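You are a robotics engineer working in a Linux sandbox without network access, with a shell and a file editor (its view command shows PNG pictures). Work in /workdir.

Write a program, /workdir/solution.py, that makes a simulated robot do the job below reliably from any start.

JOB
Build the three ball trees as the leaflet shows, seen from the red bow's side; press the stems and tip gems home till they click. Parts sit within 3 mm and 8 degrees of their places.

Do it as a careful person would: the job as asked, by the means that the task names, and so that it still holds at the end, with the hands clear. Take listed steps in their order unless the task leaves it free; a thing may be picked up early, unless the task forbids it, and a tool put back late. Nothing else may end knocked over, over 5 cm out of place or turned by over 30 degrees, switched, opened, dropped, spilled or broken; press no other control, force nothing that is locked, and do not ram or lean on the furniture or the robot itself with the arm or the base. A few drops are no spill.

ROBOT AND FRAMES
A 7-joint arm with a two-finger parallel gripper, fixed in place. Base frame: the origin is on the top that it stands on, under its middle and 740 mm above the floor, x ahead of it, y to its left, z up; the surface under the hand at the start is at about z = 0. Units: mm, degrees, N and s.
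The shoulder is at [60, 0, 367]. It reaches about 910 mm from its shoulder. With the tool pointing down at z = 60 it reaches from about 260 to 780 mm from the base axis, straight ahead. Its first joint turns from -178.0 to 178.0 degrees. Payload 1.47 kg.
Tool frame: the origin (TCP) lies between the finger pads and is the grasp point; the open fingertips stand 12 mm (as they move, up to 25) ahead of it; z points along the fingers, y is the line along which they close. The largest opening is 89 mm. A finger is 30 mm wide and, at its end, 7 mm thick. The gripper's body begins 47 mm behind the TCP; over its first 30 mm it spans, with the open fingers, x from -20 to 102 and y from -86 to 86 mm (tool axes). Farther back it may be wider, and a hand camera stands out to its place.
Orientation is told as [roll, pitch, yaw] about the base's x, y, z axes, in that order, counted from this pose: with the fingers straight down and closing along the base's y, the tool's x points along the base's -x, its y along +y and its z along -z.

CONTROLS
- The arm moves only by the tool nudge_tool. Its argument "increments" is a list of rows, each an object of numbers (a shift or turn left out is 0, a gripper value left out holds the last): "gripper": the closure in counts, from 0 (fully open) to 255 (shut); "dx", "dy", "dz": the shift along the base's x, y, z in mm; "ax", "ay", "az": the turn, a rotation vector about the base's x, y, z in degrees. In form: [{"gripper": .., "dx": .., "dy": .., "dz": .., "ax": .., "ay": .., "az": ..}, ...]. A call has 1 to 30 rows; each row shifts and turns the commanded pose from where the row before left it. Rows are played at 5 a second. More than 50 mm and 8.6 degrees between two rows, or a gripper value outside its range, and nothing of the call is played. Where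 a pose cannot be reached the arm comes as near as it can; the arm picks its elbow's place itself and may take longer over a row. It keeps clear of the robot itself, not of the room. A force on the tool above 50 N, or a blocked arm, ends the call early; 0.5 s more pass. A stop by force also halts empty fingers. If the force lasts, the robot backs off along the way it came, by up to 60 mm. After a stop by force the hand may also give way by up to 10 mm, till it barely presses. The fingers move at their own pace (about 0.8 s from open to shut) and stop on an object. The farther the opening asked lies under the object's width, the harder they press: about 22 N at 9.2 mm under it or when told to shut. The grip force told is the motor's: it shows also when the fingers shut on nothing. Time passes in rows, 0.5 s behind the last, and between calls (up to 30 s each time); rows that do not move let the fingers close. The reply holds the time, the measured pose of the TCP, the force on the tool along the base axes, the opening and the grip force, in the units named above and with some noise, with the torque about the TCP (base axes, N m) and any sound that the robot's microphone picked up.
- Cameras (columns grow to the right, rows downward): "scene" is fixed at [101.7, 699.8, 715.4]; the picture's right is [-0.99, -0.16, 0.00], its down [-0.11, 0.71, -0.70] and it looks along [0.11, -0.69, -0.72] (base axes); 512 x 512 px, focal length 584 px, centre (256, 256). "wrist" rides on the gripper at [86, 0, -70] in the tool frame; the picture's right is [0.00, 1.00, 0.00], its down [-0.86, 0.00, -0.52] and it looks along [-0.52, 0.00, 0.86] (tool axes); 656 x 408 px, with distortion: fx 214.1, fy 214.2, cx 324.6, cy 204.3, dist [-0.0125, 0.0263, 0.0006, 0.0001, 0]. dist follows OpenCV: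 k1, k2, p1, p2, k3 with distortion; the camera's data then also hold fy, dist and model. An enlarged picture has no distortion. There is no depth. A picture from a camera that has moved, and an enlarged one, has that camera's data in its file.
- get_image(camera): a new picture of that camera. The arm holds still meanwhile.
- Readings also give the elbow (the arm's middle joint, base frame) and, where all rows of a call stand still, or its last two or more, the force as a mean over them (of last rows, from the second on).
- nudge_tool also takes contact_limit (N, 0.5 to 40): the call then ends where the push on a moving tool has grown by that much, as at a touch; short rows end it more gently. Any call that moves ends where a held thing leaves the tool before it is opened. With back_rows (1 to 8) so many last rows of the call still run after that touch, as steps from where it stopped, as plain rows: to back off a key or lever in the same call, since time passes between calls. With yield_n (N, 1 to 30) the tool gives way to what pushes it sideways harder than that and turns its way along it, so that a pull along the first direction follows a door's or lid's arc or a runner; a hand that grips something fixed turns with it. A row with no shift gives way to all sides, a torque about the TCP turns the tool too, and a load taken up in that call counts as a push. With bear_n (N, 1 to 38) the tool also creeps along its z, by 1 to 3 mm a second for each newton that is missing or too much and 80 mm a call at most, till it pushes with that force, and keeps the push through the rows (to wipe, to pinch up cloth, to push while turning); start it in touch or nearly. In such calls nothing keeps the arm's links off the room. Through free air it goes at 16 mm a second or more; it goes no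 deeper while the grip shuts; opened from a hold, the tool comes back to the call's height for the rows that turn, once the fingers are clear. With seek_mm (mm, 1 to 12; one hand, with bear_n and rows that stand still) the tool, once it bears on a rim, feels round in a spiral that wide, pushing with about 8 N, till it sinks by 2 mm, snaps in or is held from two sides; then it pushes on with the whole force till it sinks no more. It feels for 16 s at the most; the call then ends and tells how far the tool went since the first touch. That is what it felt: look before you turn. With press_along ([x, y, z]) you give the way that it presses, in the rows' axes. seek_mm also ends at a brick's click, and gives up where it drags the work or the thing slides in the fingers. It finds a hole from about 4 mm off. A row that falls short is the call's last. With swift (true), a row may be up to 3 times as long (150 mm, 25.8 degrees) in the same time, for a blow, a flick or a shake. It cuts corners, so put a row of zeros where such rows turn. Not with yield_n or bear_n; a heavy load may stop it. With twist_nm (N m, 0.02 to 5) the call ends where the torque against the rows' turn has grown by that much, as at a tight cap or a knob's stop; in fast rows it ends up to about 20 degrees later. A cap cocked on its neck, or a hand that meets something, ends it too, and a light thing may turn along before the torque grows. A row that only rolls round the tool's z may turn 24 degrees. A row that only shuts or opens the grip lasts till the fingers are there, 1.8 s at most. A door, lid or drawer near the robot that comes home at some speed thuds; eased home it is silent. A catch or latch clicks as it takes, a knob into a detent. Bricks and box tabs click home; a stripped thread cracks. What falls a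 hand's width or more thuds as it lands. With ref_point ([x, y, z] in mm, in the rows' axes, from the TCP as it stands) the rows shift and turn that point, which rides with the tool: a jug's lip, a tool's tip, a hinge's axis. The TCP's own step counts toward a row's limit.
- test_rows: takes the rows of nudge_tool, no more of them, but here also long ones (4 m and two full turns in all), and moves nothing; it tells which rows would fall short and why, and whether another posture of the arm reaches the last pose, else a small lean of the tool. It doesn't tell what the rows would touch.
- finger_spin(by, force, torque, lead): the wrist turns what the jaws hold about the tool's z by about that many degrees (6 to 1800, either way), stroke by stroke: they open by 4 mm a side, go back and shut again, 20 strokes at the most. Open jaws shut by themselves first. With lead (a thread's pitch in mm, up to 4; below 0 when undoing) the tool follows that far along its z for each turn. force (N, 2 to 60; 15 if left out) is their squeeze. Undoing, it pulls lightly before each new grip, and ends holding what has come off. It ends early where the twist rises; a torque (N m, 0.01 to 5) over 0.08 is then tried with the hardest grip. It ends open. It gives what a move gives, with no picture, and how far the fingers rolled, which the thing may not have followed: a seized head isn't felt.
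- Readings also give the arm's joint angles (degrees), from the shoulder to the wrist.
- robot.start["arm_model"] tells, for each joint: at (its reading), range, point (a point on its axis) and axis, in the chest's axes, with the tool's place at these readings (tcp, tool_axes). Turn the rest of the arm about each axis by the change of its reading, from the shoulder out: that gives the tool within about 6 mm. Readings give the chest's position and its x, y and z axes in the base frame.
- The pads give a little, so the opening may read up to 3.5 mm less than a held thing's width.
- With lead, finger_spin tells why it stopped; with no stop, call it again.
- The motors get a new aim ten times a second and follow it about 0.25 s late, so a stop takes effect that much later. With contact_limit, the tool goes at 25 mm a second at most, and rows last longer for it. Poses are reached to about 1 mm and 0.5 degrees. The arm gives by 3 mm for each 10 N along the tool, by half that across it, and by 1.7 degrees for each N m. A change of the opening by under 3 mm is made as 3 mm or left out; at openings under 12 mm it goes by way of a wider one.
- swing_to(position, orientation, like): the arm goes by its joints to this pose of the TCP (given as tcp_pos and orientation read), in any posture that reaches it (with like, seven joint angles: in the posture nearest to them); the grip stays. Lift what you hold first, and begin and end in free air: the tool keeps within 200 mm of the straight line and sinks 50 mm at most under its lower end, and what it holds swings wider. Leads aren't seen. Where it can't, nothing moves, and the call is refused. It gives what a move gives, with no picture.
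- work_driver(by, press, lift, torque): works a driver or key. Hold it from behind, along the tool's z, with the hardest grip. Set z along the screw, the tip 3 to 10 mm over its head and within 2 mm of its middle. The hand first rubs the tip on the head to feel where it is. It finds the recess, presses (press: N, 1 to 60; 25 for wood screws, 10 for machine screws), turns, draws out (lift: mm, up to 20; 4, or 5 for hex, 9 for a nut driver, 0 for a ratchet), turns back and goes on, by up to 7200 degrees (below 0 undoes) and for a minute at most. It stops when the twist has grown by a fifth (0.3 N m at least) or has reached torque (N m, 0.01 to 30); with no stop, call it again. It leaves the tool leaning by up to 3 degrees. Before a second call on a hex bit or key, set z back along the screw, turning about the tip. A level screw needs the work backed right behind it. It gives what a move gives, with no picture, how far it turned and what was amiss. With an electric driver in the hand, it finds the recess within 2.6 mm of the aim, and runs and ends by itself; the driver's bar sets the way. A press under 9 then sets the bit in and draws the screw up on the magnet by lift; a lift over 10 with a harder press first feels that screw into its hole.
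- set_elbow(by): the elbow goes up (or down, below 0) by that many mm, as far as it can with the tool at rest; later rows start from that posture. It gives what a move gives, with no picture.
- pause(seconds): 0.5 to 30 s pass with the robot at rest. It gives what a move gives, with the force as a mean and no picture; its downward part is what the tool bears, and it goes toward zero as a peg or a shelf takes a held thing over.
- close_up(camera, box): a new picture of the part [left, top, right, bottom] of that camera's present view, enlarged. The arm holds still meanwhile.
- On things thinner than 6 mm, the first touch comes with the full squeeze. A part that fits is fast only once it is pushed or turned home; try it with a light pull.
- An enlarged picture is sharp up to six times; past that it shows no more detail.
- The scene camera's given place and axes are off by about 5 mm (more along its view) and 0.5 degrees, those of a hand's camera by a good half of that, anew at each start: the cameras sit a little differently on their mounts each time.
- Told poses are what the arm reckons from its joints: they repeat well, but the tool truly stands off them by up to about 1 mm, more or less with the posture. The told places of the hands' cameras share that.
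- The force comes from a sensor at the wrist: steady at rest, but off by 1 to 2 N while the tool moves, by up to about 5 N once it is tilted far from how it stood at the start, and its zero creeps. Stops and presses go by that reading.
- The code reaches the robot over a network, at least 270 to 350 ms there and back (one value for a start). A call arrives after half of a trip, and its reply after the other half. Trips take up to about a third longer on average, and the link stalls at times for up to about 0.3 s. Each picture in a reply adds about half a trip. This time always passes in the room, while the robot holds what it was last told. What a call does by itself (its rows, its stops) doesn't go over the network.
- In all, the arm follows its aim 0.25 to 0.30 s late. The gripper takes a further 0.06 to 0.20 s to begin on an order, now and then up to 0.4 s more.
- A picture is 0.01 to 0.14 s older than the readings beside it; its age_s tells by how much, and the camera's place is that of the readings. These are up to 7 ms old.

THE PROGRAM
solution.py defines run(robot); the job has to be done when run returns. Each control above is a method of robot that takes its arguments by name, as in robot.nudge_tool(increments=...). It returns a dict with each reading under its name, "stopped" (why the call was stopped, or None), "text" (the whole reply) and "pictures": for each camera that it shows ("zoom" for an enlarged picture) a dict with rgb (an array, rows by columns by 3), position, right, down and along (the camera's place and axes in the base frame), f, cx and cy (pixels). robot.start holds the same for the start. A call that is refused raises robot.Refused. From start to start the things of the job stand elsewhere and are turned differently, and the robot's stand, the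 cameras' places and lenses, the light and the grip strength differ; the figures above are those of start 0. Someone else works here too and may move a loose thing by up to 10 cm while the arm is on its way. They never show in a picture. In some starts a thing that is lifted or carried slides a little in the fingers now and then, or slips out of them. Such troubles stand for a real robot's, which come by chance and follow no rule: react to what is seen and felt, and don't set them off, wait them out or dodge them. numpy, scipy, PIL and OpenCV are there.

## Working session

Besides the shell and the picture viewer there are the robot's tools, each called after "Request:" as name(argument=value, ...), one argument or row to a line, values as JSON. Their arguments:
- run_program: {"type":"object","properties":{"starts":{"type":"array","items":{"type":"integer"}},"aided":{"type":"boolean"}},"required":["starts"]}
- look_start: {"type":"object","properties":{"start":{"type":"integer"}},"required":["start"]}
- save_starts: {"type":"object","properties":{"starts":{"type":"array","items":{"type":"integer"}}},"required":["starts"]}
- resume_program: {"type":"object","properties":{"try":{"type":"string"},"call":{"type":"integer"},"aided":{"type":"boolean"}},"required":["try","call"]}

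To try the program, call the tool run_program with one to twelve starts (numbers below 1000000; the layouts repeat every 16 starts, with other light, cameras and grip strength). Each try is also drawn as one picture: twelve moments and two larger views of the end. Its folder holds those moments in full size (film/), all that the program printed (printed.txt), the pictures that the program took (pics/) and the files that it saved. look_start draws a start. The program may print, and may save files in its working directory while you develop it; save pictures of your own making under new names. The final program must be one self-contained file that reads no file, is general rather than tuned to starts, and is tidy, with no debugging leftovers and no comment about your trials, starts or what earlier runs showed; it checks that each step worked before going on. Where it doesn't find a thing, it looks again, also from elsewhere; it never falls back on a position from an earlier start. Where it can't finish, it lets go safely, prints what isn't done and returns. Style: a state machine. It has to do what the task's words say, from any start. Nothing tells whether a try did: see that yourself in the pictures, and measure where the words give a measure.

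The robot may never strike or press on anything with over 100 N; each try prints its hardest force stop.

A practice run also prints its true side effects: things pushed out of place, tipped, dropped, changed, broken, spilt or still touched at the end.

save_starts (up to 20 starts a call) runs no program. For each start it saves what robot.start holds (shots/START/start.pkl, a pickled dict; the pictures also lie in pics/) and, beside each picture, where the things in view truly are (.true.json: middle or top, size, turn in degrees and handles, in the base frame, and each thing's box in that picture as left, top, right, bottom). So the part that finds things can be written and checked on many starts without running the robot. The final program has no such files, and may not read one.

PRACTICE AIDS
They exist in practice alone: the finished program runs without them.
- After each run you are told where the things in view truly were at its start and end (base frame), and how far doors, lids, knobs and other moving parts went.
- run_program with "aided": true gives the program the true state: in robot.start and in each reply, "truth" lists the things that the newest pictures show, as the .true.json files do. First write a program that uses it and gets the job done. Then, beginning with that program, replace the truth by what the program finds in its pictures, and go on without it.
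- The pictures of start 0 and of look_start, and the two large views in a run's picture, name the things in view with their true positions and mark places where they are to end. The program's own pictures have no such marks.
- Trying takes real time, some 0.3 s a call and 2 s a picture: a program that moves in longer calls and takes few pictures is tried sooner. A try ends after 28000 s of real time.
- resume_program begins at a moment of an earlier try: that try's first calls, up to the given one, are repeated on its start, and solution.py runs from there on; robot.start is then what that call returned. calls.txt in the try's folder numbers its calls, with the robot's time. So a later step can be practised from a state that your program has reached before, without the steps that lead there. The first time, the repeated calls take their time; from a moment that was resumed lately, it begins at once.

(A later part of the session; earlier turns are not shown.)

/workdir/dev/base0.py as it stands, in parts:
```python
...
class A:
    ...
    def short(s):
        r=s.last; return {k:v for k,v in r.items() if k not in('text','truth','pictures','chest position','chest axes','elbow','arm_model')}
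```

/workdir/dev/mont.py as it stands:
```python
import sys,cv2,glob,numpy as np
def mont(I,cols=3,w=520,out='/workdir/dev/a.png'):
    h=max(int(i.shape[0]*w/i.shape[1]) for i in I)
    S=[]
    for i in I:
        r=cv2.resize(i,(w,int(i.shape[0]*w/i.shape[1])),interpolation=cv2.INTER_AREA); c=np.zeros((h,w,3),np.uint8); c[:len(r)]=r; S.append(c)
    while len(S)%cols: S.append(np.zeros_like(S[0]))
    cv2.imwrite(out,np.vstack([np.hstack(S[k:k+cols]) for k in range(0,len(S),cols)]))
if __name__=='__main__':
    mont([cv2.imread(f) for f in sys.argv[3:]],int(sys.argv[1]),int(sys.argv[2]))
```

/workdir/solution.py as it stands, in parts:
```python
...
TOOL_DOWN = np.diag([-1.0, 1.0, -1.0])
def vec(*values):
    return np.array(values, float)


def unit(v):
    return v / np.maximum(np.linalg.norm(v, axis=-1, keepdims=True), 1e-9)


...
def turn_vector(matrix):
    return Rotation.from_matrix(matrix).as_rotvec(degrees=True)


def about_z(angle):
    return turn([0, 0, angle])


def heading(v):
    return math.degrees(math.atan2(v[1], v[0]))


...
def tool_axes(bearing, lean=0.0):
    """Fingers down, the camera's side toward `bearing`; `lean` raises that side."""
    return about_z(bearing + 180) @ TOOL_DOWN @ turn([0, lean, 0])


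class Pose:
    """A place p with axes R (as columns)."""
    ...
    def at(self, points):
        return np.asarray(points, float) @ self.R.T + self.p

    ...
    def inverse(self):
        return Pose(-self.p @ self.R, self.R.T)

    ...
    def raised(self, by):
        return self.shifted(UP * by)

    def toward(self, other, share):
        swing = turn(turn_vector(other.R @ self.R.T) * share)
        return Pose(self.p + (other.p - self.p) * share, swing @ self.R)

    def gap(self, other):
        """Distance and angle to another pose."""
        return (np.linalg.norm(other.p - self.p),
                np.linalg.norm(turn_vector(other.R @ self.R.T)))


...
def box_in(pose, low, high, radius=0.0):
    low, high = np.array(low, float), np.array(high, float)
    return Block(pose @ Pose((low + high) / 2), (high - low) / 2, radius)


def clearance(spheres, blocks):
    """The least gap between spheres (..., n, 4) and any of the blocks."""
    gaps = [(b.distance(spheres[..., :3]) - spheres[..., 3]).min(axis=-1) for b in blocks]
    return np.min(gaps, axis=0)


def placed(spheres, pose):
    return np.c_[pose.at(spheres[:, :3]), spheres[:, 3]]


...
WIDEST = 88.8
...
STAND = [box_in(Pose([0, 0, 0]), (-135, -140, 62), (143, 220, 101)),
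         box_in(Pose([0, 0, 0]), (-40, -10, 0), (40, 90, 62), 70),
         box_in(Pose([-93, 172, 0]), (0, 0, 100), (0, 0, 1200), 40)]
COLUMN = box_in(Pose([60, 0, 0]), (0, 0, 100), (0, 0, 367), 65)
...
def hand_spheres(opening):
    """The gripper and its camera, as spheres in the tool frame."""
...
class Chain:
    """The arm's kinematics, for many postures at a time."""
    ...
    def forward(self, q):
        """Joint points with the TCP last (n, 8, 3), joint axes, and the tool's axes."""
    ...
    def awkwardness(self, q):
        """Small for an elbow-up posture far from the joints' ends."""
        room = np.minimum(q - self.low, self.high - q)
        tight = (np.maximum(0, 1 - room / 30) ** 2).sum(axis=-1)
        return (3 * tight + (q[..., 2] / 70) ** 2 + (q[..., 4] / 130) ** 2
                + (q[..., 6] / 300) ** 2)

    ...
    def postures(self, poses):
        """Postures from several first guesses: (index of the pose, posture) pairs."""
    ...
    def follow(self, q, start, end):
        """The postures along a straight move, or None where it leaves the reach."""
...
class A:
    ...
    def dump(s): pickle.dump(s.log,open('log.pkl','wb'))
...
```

```bash
cd /workdir
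cat > src/30_arm.py <<'E'
# --------------------------------------------------------------------------
# Moving
# --------------------------------------------------------------------------

CRUISE = 200.0


class Setback(Exception):
    """A step did not go as planned; the state machine decides what follows."""


class Arm:
    """Moves the arm and keeps its latest readings."""

    def __init__(self, robot):
        self.robot = robot
        self.chain = Chain(robot.start)
        self.load = np.zeros((0, 4))
        self.clicks = 0
        self.read(robot.start)
        self.aim = self.pose

    def read(self, reply):
        axes = Rotation.from_euler('xyz', reply['orientation'], degrees=True).as_matrix()
        self.pose = Pose(reply['tcp_pos'], axes @ TOOL_DOWN)
        self.q = np.array(reply['joint angles'])
        self.opening = reply['opening']
        self.force = np.array(reply.get('mean force', reply['force']))
        self.stopped = reply['stopped']
        self.clicks += any('click' in line for line in reply['text'].splitlines()
                           if not line.startswith('stopped'))

    def hand(self):
        return np.vstack([hand_spheres(self.opening), self.load])

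    def grip(self, opening):
        counts = round(255 * (1 - min(opening, WIDEST) / WIDEST))
        self.read(self.robot.nudge_tool(increments=[{'gripper': counts}]))

    def rest(self):
        """Stands still for a moment, for a steady force reading."""
        self.read(self.robot.nudge_tool(increments=[{}, {}]))

    def glide(self, goal, step=40.0, **options):
        """Moves straight; False if the move was stopped or fell short."""
        distance, angle = self.aim.gap(goal)
        count = 1 + int(max(distance / step, angle / 7))
        if count > 30:
            return (self.glide(self.aim.toward(goal, 0.5), step, **options)
                    and self.glide(goal, step, **options))
        start = self.aim
        change = np.r_[goal.p - start.p, turn_vector(goal.R @ start.R.T)] / count
        row = dict(zip(('dx', 'dy', 'dz', 'ax', 'ay', 'az'), change.tolist()))
        self.read(self.robot.nudge_tool(increments=[row] * count, **options))
        self.aim = goal
        if self.stopped and distance > 0.1:
            self.aim = start.toward(goal, (self.pose.p - start.p) @ (goal.p - start.p)
                                    / distance ** 2)
        off, askew = self.aim.gap(self.pose)
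        if off > 3 or askew > 2:
            self.aim = self.pose
            return False
        return not self.stopped

    def feel(self, goal, limit, step=5.0):
        """Moves slowly and stops at a touch of `limit` newtons; True at a touch."""
        return not self.glide(goal, step, contact_limit=limit)

    def cruise_pose(self, pose, hand):
        """The pose, raised until the hand is above everything on the table."""
        spheres = placed(hand, pose)
        return pose.raised(max(0, CRUISE + 8 - (spheres[:, 2] - spheres[:, 3]).min()))

    def pose_of(self, q):
        points, _, R = self.chain.forward(q[None])
        return Pose(points[0, 7], R[0])

    def free(self, path, hand, blocks, margin):
        """Whether postures keep clear of the blocks and of the robot's own column."""
        spheres = self.chain.spheres(path, hand)
        return (clearance(spheres, blocks + STAND).min() > margin
                and clearance(spheres[:, 5:], [COLUMN]).min() > 5)

    def can_swing(self, q_from, q_to, blocks):
        count = 2 + int(np.abs(q_to - q_from).max() / 5)
        path = np.linspace(q_from, q_to, count)
        hand = self.hand()
        spheres = self.chain.spheres(path, hand)
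        if (spheres[:, 9:, 2] - spheres[:, 9:, 3]).min() < CRUISE - 12 \
                or (spheres[:, :9, 2] - spheres[:, :9, 3]).min() < CRUISE - 40:
            return False
        tcp = self.chain.forward(path)[0][:, 7]
        straight = np.linspace(tcp[0], tcp[-1], count)
        if np.linalg.norm(tcp - straight, axis=1).max() > 170 \
                or tcp[:, 2].min() < min(tcp[0, 2], tcp[-1, 2]) - 40:
            return False
        ends = clearance(spheres[[0, -1]], blocks + STAND).min()
        return self.free(path, hand, blocks, min(20, ends - 3))

    def route(self, goal, blocks):
        """The postures to swing through to a goal posture, or None."""
        if self.can_swing(self.q, goal, blocks):
            return [goal]
        nodes = [self.q, goal]
        for q in (self.q, goal):
            pose = self.pose_of(q)
            for height in (70, 150):
                above = self.chain.follow(q, pose, pose.raised(height))
                nodes += [] if above is None else [above[-1]]
        ends = [heading(self.pose_of(q).p - self.chain.shoulder) for q in (self.q, goal)]
        for share in (0, 0.33, 0.67, 1):
            between = self.q + (goal - self.q) * share
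            facing = ends[0] + (ends[1] - ends[0]) * share
            nodes += [vec(facing, -20, 0, 122, 0, 78, between[6]),
                      vec(facing, -20, 0, 112, between[4], between[5], between[6])]
        open_ways, done = [(0.0, [0])], set()
        while open_ways:
            open_ways.sort()
            cost, way = open_ways.pop(0)
            if way[-1] in done or (len(way) > 1 and not self.can_swing(
                    nodes[way[-2]], nodes[way[-1]], blocks)):
                continue
            if way[-1] == 1:
                return [nodes[k] for k in way[1:]]
            done.add(way[-1])
            open_ways += [(cost + 40 + np.abs(q - nodes[way[-1]]).max(), way + [k])
                          for k, q in enumerate(nodes) if k not in done]
        return None

    def swing(self, q, splits=2):
        pose = self.pose_of(q)
        angles = Rotation.from_matrix(pose.R @ TOOL_DOWN).as_euler('xyz', degrees=True)
        try:
            self.read(self.robot.swing_to(position=pose.p.tolist(),
                                          orientation=angles.tolist(), like=q.tolist()))
        except self.robot.Refused:
            return splits > 0 and self.swing((self.q + q) / 2, splits - 1) \
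                and self.swing(q, splits - 1)
        arrived = not self.stopped and pose.gap(self.pose)[0] < 3
        self.aim = pose if arrived else self.pose
        if self.stopped:
            raise Setback('a swing was stopped: ' + self.stopped)
        return arrived

    def rise(self):
        """Goes straight up to the cruising height."""
        goal = self.cruise_pose(self.aim, self.hand())
        if goal.p[2] > self.aim.p[2] + 5 and not self.glide(goal):
            raise Setback(f'the way up was cut short: {self.stopped}')

    def travel(self, q, blocks):
        """Swings to a posture at cruising height; False if there is no way."""
        self.rise()
        way = self.route(q, blocks)
        return way is not None and all(self.swing(posture) for posture in way)

    def effort(self, q):
        """A cost for going to postures."""
        far = np.abs(q - self.q) * vec(1, 1, 1, 1, 0.7, 0.7, 0.4)
        return self.chain.awkwardness(q) + far.max(axis=-1) / 100


E
cat > src/40_view.py <<'E'
# --------------------------------------------------------------------------
# Pictures
# --------------------------------------------------------------------------

def camera_pose(picture):
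    axes = np.array([picture['right'], picture['down'], picture['along']]).T
    return Pose(picture['position'], Rotation.from_matrix(axes).as_matrix())


def sample(image, uv):
    """Bilinear samples of an image at pixels of shape (rows, columns, 2)."""
    return cv2.remap(image, np.ascontiguousarray(uv, np.float32), None, cv2.INTER_LINEAR,
                     borderMode=cv2.BORDER_REPLICATE)


class Camera:
    """The hand camera, with the correction of its told place on the gripper."""

    FINGER_ROW = 232

    def __init__(self, arm):
        self.arm = arm
        first = arm.robot.start['pictures']['wrist']
        self.told_mount = arm.pose.inverse() @ camera_pose(first)
        self.correction = Pose([0, 0, 0])
        self.f, self.centre = first['f'], vec(first['cx'], first['cy'])
        self.k1, self.k2 = first['dist'][:2]
        self.size = np.array(first['rgb'].shape[1::-1], float)

    @property
    def mount(self):
        return self.told_mount @ self.correction

    def pixels(self, tool, points):
        """Where points fall in the unenlarged picture."""
        local = (tool @ self.mount).local(points)
        flat = np.clip(local[..., :2] / np.maximum(local[..., 2:], 1), -2, 2)
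        r2 = (flat ** 2).sum(axis=-1, keepdims=True)
        return self.centre + self.f * flat * (1 + self.k1 * r2 + self.k2 * r2 ** 2)

    def take(self, low, high):
        """An enlarged picture of the box between two pixels."""
        half = np.maximum((high - low) / 2, self.size / 12)
        half = np.minimum(self.size * (half / self.size).max(), self.size / 2)
        middle = np.clip((low + high) / 2, half, self.size - half)
        box = np.r_[middle - half, middle + half].round().astype(int).tolist()
        picture = self.arm.robot.close_up(camera='wrist', box=box)['pictures']['zoom']
        return View(picture, self, placed(self.arm.hand(), self.arm.pose))

    def frame(self, points, margin):
        """An enlarged picture of the points and of `margin` mm around them."""
        around = np.vstack([np.eye(3), -np.eye(3)]) * margin
        uv = self.pixels(self.arm.pose, np.reshape(points, (-1, 1, 3)) + around).reshape(-1, 2)
        return self.take(uv.min(axis=0), uv.max(axis=0))


class View:
    """One picture, with the spheres that stand in its way."""

    def __init__(self, picture, camera, blockers):
        self.camera, self.blockers = camera, blockers
        self.told = camera_pose(picture)
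        self.f, self.centre = picture['f'], vec(picture['cx'], picture['cy'])
        self.rgb = np.asarray(picture['rgb'], np.float32)
        self.size = np.array(self.rgb.shape[1::-1])
        self.log = np.log(self.rgb + 14)
        self.blurs = {}

    @property
    def eye(self):
        return self.told @ self.camera.correction

    def project(self, points):
        local = self.eye.local(points)
        return self.centre + self.f * local[..., :2] / np.maximum(local[..., 2:], 1)

    def inside(self, uv, margin=0):
        return ((uv >= margin) & (uv <= self.size - 1 - margin)).all(axis=-1)

    def scale(self, point):
        """Pixels to a millimetre at a point."""
        return self.f / max(self.eye.local(point)[2], 1)

    def hidden(self, points):
        """Which points lie behind one of the blockers."""
        rays, centres = points - self.eye.p, self.blockers[:, :3] - self.eye.p
        along = unit(rays) @ centres.T
        across = (centres ** 2).sum(axis=1) - along ** 2
        before = (along > 0) & (along < np.linalg.norm(rays, axis=1, keepdims=True))
        return (before & (across < self.blockers[:, 3] ** 2)).any(axis=1)

    def blurred(self, sigma):
        sigma = round(sigma * 2) / 2
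        if sigma not in self.blurs:
            self.blurs[sigma] = cv2.GaussianBlur(self.log, (0, 0), sigma)
        return self.blurs[sigma]


E
cat > dev/collect.py <<'E'
import pickle,time
def sweep(arm,camera):
    views=[]
    first=heading(arm.pose.p-arm.chain.shoulder)
    facings=np.arange(-100,101,20.)
    if first>0: facings=facings[::-1]
    for f in facings:
        pose=Pose(arm.chain.shoulder*(1,1,0)+about_z(f)@vec(340,0,400),tool_axes(f+90,15))
        _,q=arm.chain.postures([pose]); q=q[arm.chain.awkwardness(q).argmin()]
        ok=arm.travel(q,[])
        if not ok or np.abs(arm.q-q).max()>8: print('sweep',f,ok,q.round(),arm.q)
        views.append(camera.take(vec(235,24),vec(560,228)))
    return views
def run(robot):
    arm=Arm(robot); camera=Camera(arm); t0=time.time()
    arm.glide(Pose(np.r_[arm.pose.p[:2]-unit(arm.pose.p[:2])*max(0,np.linalg.norm(arm.pose.p[:2])-420),380],arm.pose.R))
    log=[]
    def keep(tag,v,extra=None): log.append((tag,v.told.p,v.told.R,v.f,v.centre,v.blockers,cv2.imencode('.png',v.rgb.astype(np.uint8))[1],extra))
    for v in sweep(arm,camera): keep('survey',v)
    print('survey',time.time()-t0)
    T={}
    for t in robot.start['truth']: T[t['name'],tuple(t['centre'])]=t
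    for t in robot.get_image(camera='wrist')['truth']: T[t['name'],tuple(t['centre'])]=t
    pl=[t for t in T.values() if 'plinth' in t['name']][0]
    sb=[t for t in T.values() if 'tall' in t['name']][0]
    bench=Pose(np.r_[sb['centre'][:2],0],about_z(sb['yaw']+90))
    blocks=[box_in(bench,(200,-900,0),(600,50,285)),box_in(bench,(235,-900,380),(600,900,900))] 
    blocks=[box_in(bench,(225,-900,0),(600,-20,275)),box_in(bench,(235,-900,380),(600,900,900))] 
    def look(P,dirs,tag,rad,extra,pts=None,bear=None):
        for az,zen,lean in dirs:
            poses=[]
            for b in (range(0,360,30) if bear is None else [bear+az]):
              for da in (0,30,-30,60,-60):
               for dz in (0,-12):
                R=tool_axes(b,lean); d=about_z(az+da)@vec(np.sin(np.radians(zen+dz)),0,np.cos(np.radians(zen+dz)))
                eye=P+d*(228+(R@camera.mount.p)[2]-P[2])/d[2]
                x=Pose(eye-R@camera.mount.p,R); uv=camera.pixels(x,P)
                if 60<uv[1]<205 and abs(uv[0]-325)<170: poses.append((abs(da)/30-dz/12,x))
            if not poses: print('no pose',tag); continue
            i,q=arm.chain.postures([x for _,x in poses]); cost=arm.effort(q)+np.array([c for c,_ in poses])[i]
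            for k in np.argsort(cost):
                if arm.free(q[k:k+1],arm.hand(),blocks,15) and arm.travel(q[k],blocks): break
            else: print('no way',tag); continue
            if np.abs(arm.q-q[k]).max()>10: print('posture',q[k].round(),arm.q)
            keep(tag,camera.frame(P if pts is None else pts,rad),extra)
    P=np.array(pl['centre']); F=Pose(P*(1,1,0),about_z(pl['yaw']))
    az=heading(P-arm.chain.shoulder)
    for b,lean in ((0,0),(-70,20),(-140,0),(70,20),(140,0),(180,-10)):
        look(P,[(az+b,abs(31-lean-8),lean)],'plinth',8,pl,F.at([[x,y,45] for x in(-125,125) for y in(-40,40)]),0)
    print('plinth',time.time()-t0)
    for t in sorted(T.values(),key=lambda t:heading(np.array(t['centre'])-(60,0,0))):
        if any(k in t['name'] for k in('sleeve','ball','bead','gem')) and 'board' not in t['name'] or t['name']=='tall stem':
            P=np.array(t['centre']); az=heading(P-arm.chain.shoulder)
            if 'stem' in t['name']: look(P,[(az-70,35,0),(az+70,35,0)],'stems',15,t,bench.at([[x,0,z] for x in(-105,105) for z in(20,130)]+[[0,0,160]]))
            else: look(P,[(az-80,27,10),(az+80,27,10)],'part',t['size'][0]/2+14,t)
    print('parts',time.time()-t0,arm.robot.pause(seconds=0.5)['clock'])
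    pickle.dump(log,open('log.pkl','wb'))
E
cat src/*.py dev/collect.py > solution.py
```

```text
(no output)
```

Request:
run_program(
  starts=[0],
  aided=true,
)

```text
start 0: the program ran to its end; ended at 154 s after 91 calls; force stops 0; side effects: none; picture: runs/008_start0/film.png
truly, at the start (base frame, mm): tree plinth middle [309.0, -115.0, 23.0], turned -133.0 degrees; trunk sleeve middle [154.0, 224.0, 12.0], turned 91.0 degrees; drilled white ball middle [254.0, -408.0, 27.0], turned 106.0 degrees; trunk sleeve middle [179.0, 157.0, 12.0], turned 4.0 degrees; drilled silver ball middle [207.0, -343.0, 32.0], turned 24.0 degrees; spacer bead middle [330.0, -401.0, 15.0], turned -127.0 degrees; drilled white ball middle [250.0, -590.0, 19.0], turned -87.0 degrees; trunk sleeve middle [324.0, 196.0, 20.0], turned -70.0 degrees; drilled silver ball middle [415.0, -416.0, 32.0], turned 139.0 degrees; spacer bead middle [330.0, -498.0, 15.0], turned 119.0 degrees; short stem middle [233.0, 235.0, 53.0], turned -90.0 degrees; tip gem middle [163.0, 367.0, 13.0], turned 130.0 degrees; tall stem middle [318.0, 235.0, 84.0], turned -90.0 degrees; tip gem middle [301.0, 375.0, 21.0], turned -124.0 degrees; medium stem middle [403.0, 235.0, 65.0], turned -90.0 degrees; tip gem middle [414.0, 161.0, 12.0], turned -1.0 degrees
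truly, at the end (base frame, mm): tree plinth middle [309.0, -115.0, 23.0], turned -133.0 degrees; trunk sleeve middle [154.0, 224.0, 12.0], turned 91.0 degrees; drilled white ball middle [254.0, -408.0, 27.0], turned 106.0 degrees; trunk sleeve middle [179.0, 157.0, 12.0], turned 4.0 degrees; drilled silver ball middle [207.0, -343.0, 32.0], turned 24.0 degrees; spacer bead middle [330.0, -401.0, 15.0], turned -127.0 degrees; drilled white ball middle [250.0, -590.0, 19.0], turned -87.0 degrees; trunk sleeve middle [324.0, 196.0, 20.0], turned -70.0 degrees; drilled silver ball middle [415.0, -416.0, 32.0], turned 139.0 degrees; spacer bead middle [330.0, -498.0, 15.0], turned 119.0 degrees; short stem middle [233.0, 235.0, 53.0], turned -90.0 degrees; tip gem middle [163.0, 367.0, 13.0], turned 130.0 degrees; tall stem middle [318.0, 235.0, 84.0], turned -90.0 degrees; tip gem middle [301.0, 375.0, 21.0], turned -124.0 degrees; medium stem middle [403.0, 235.0, 65.0], turned -90.0 degrees; tip gem middle [414.0, 161.0, 12.0], turned -1.0 degrees
survey 11.151385307312012
plinth 19.991880178451538
posture [-42.   1.   0. 137.   4.  33. -15.] [-52.4   0.8  10.5 137.    3.8  32.6 -14.8]
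posture [  47.    4.    1.  128.    9.   55. -138.] [  35.4    4.3   12.1  128.5    8.1   54.4 -137.6]
parts 51.20593762397766 153.9
```

```bash
cd /workdir; python3 dev/mont.py 4 400 $(ls runs/008_start0/pics/*zoom.png | head -11) $(ls runs/008_start0/pics/*zoom.png | sed -n '12p;13p;20p;26p;27p;32p;33p;36p;37p')
```

```text
(no output)
```

View /workdir/dev/a.png

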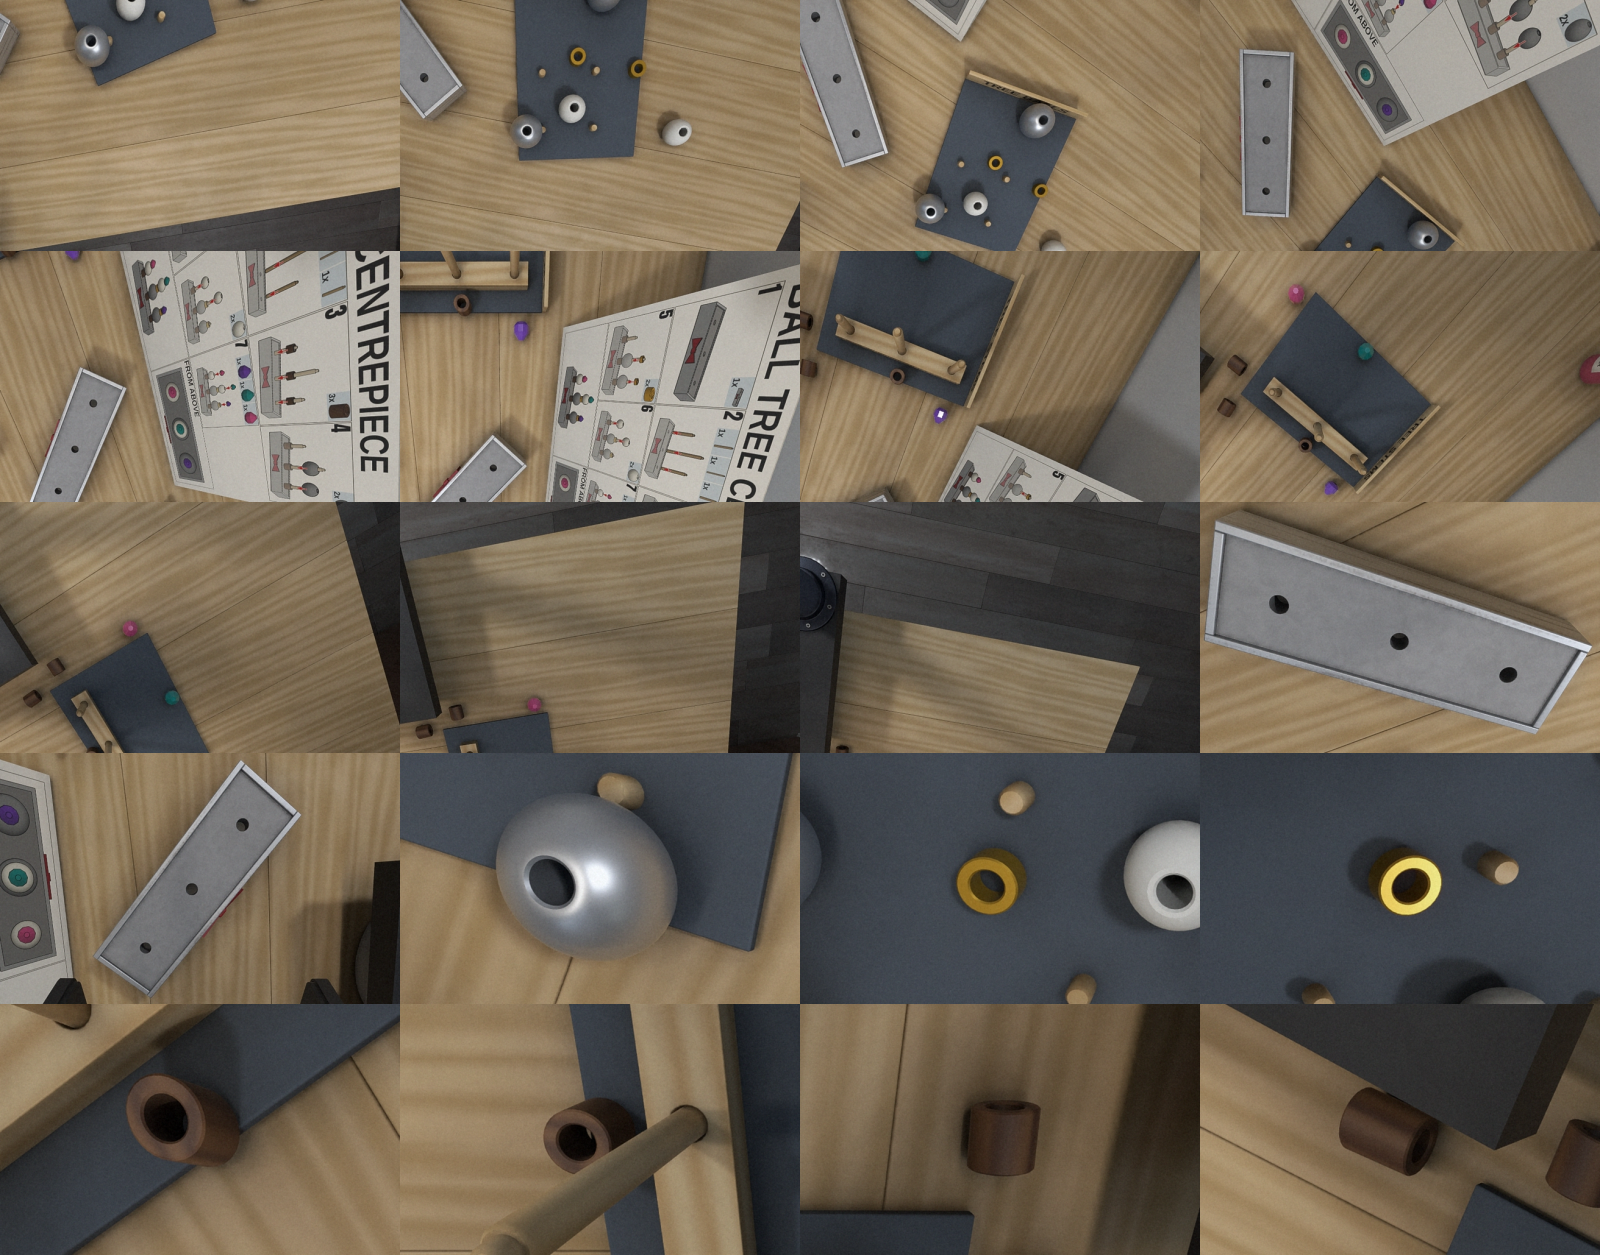

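```bash
cd /workdir; sed -i 's/vec(235,24),vec(560,228)/vec(200,14),vec(545,229)/' dev/collect.py; cat src/*.py dev/collect.py > solution.py
```

```text
(no output)
```

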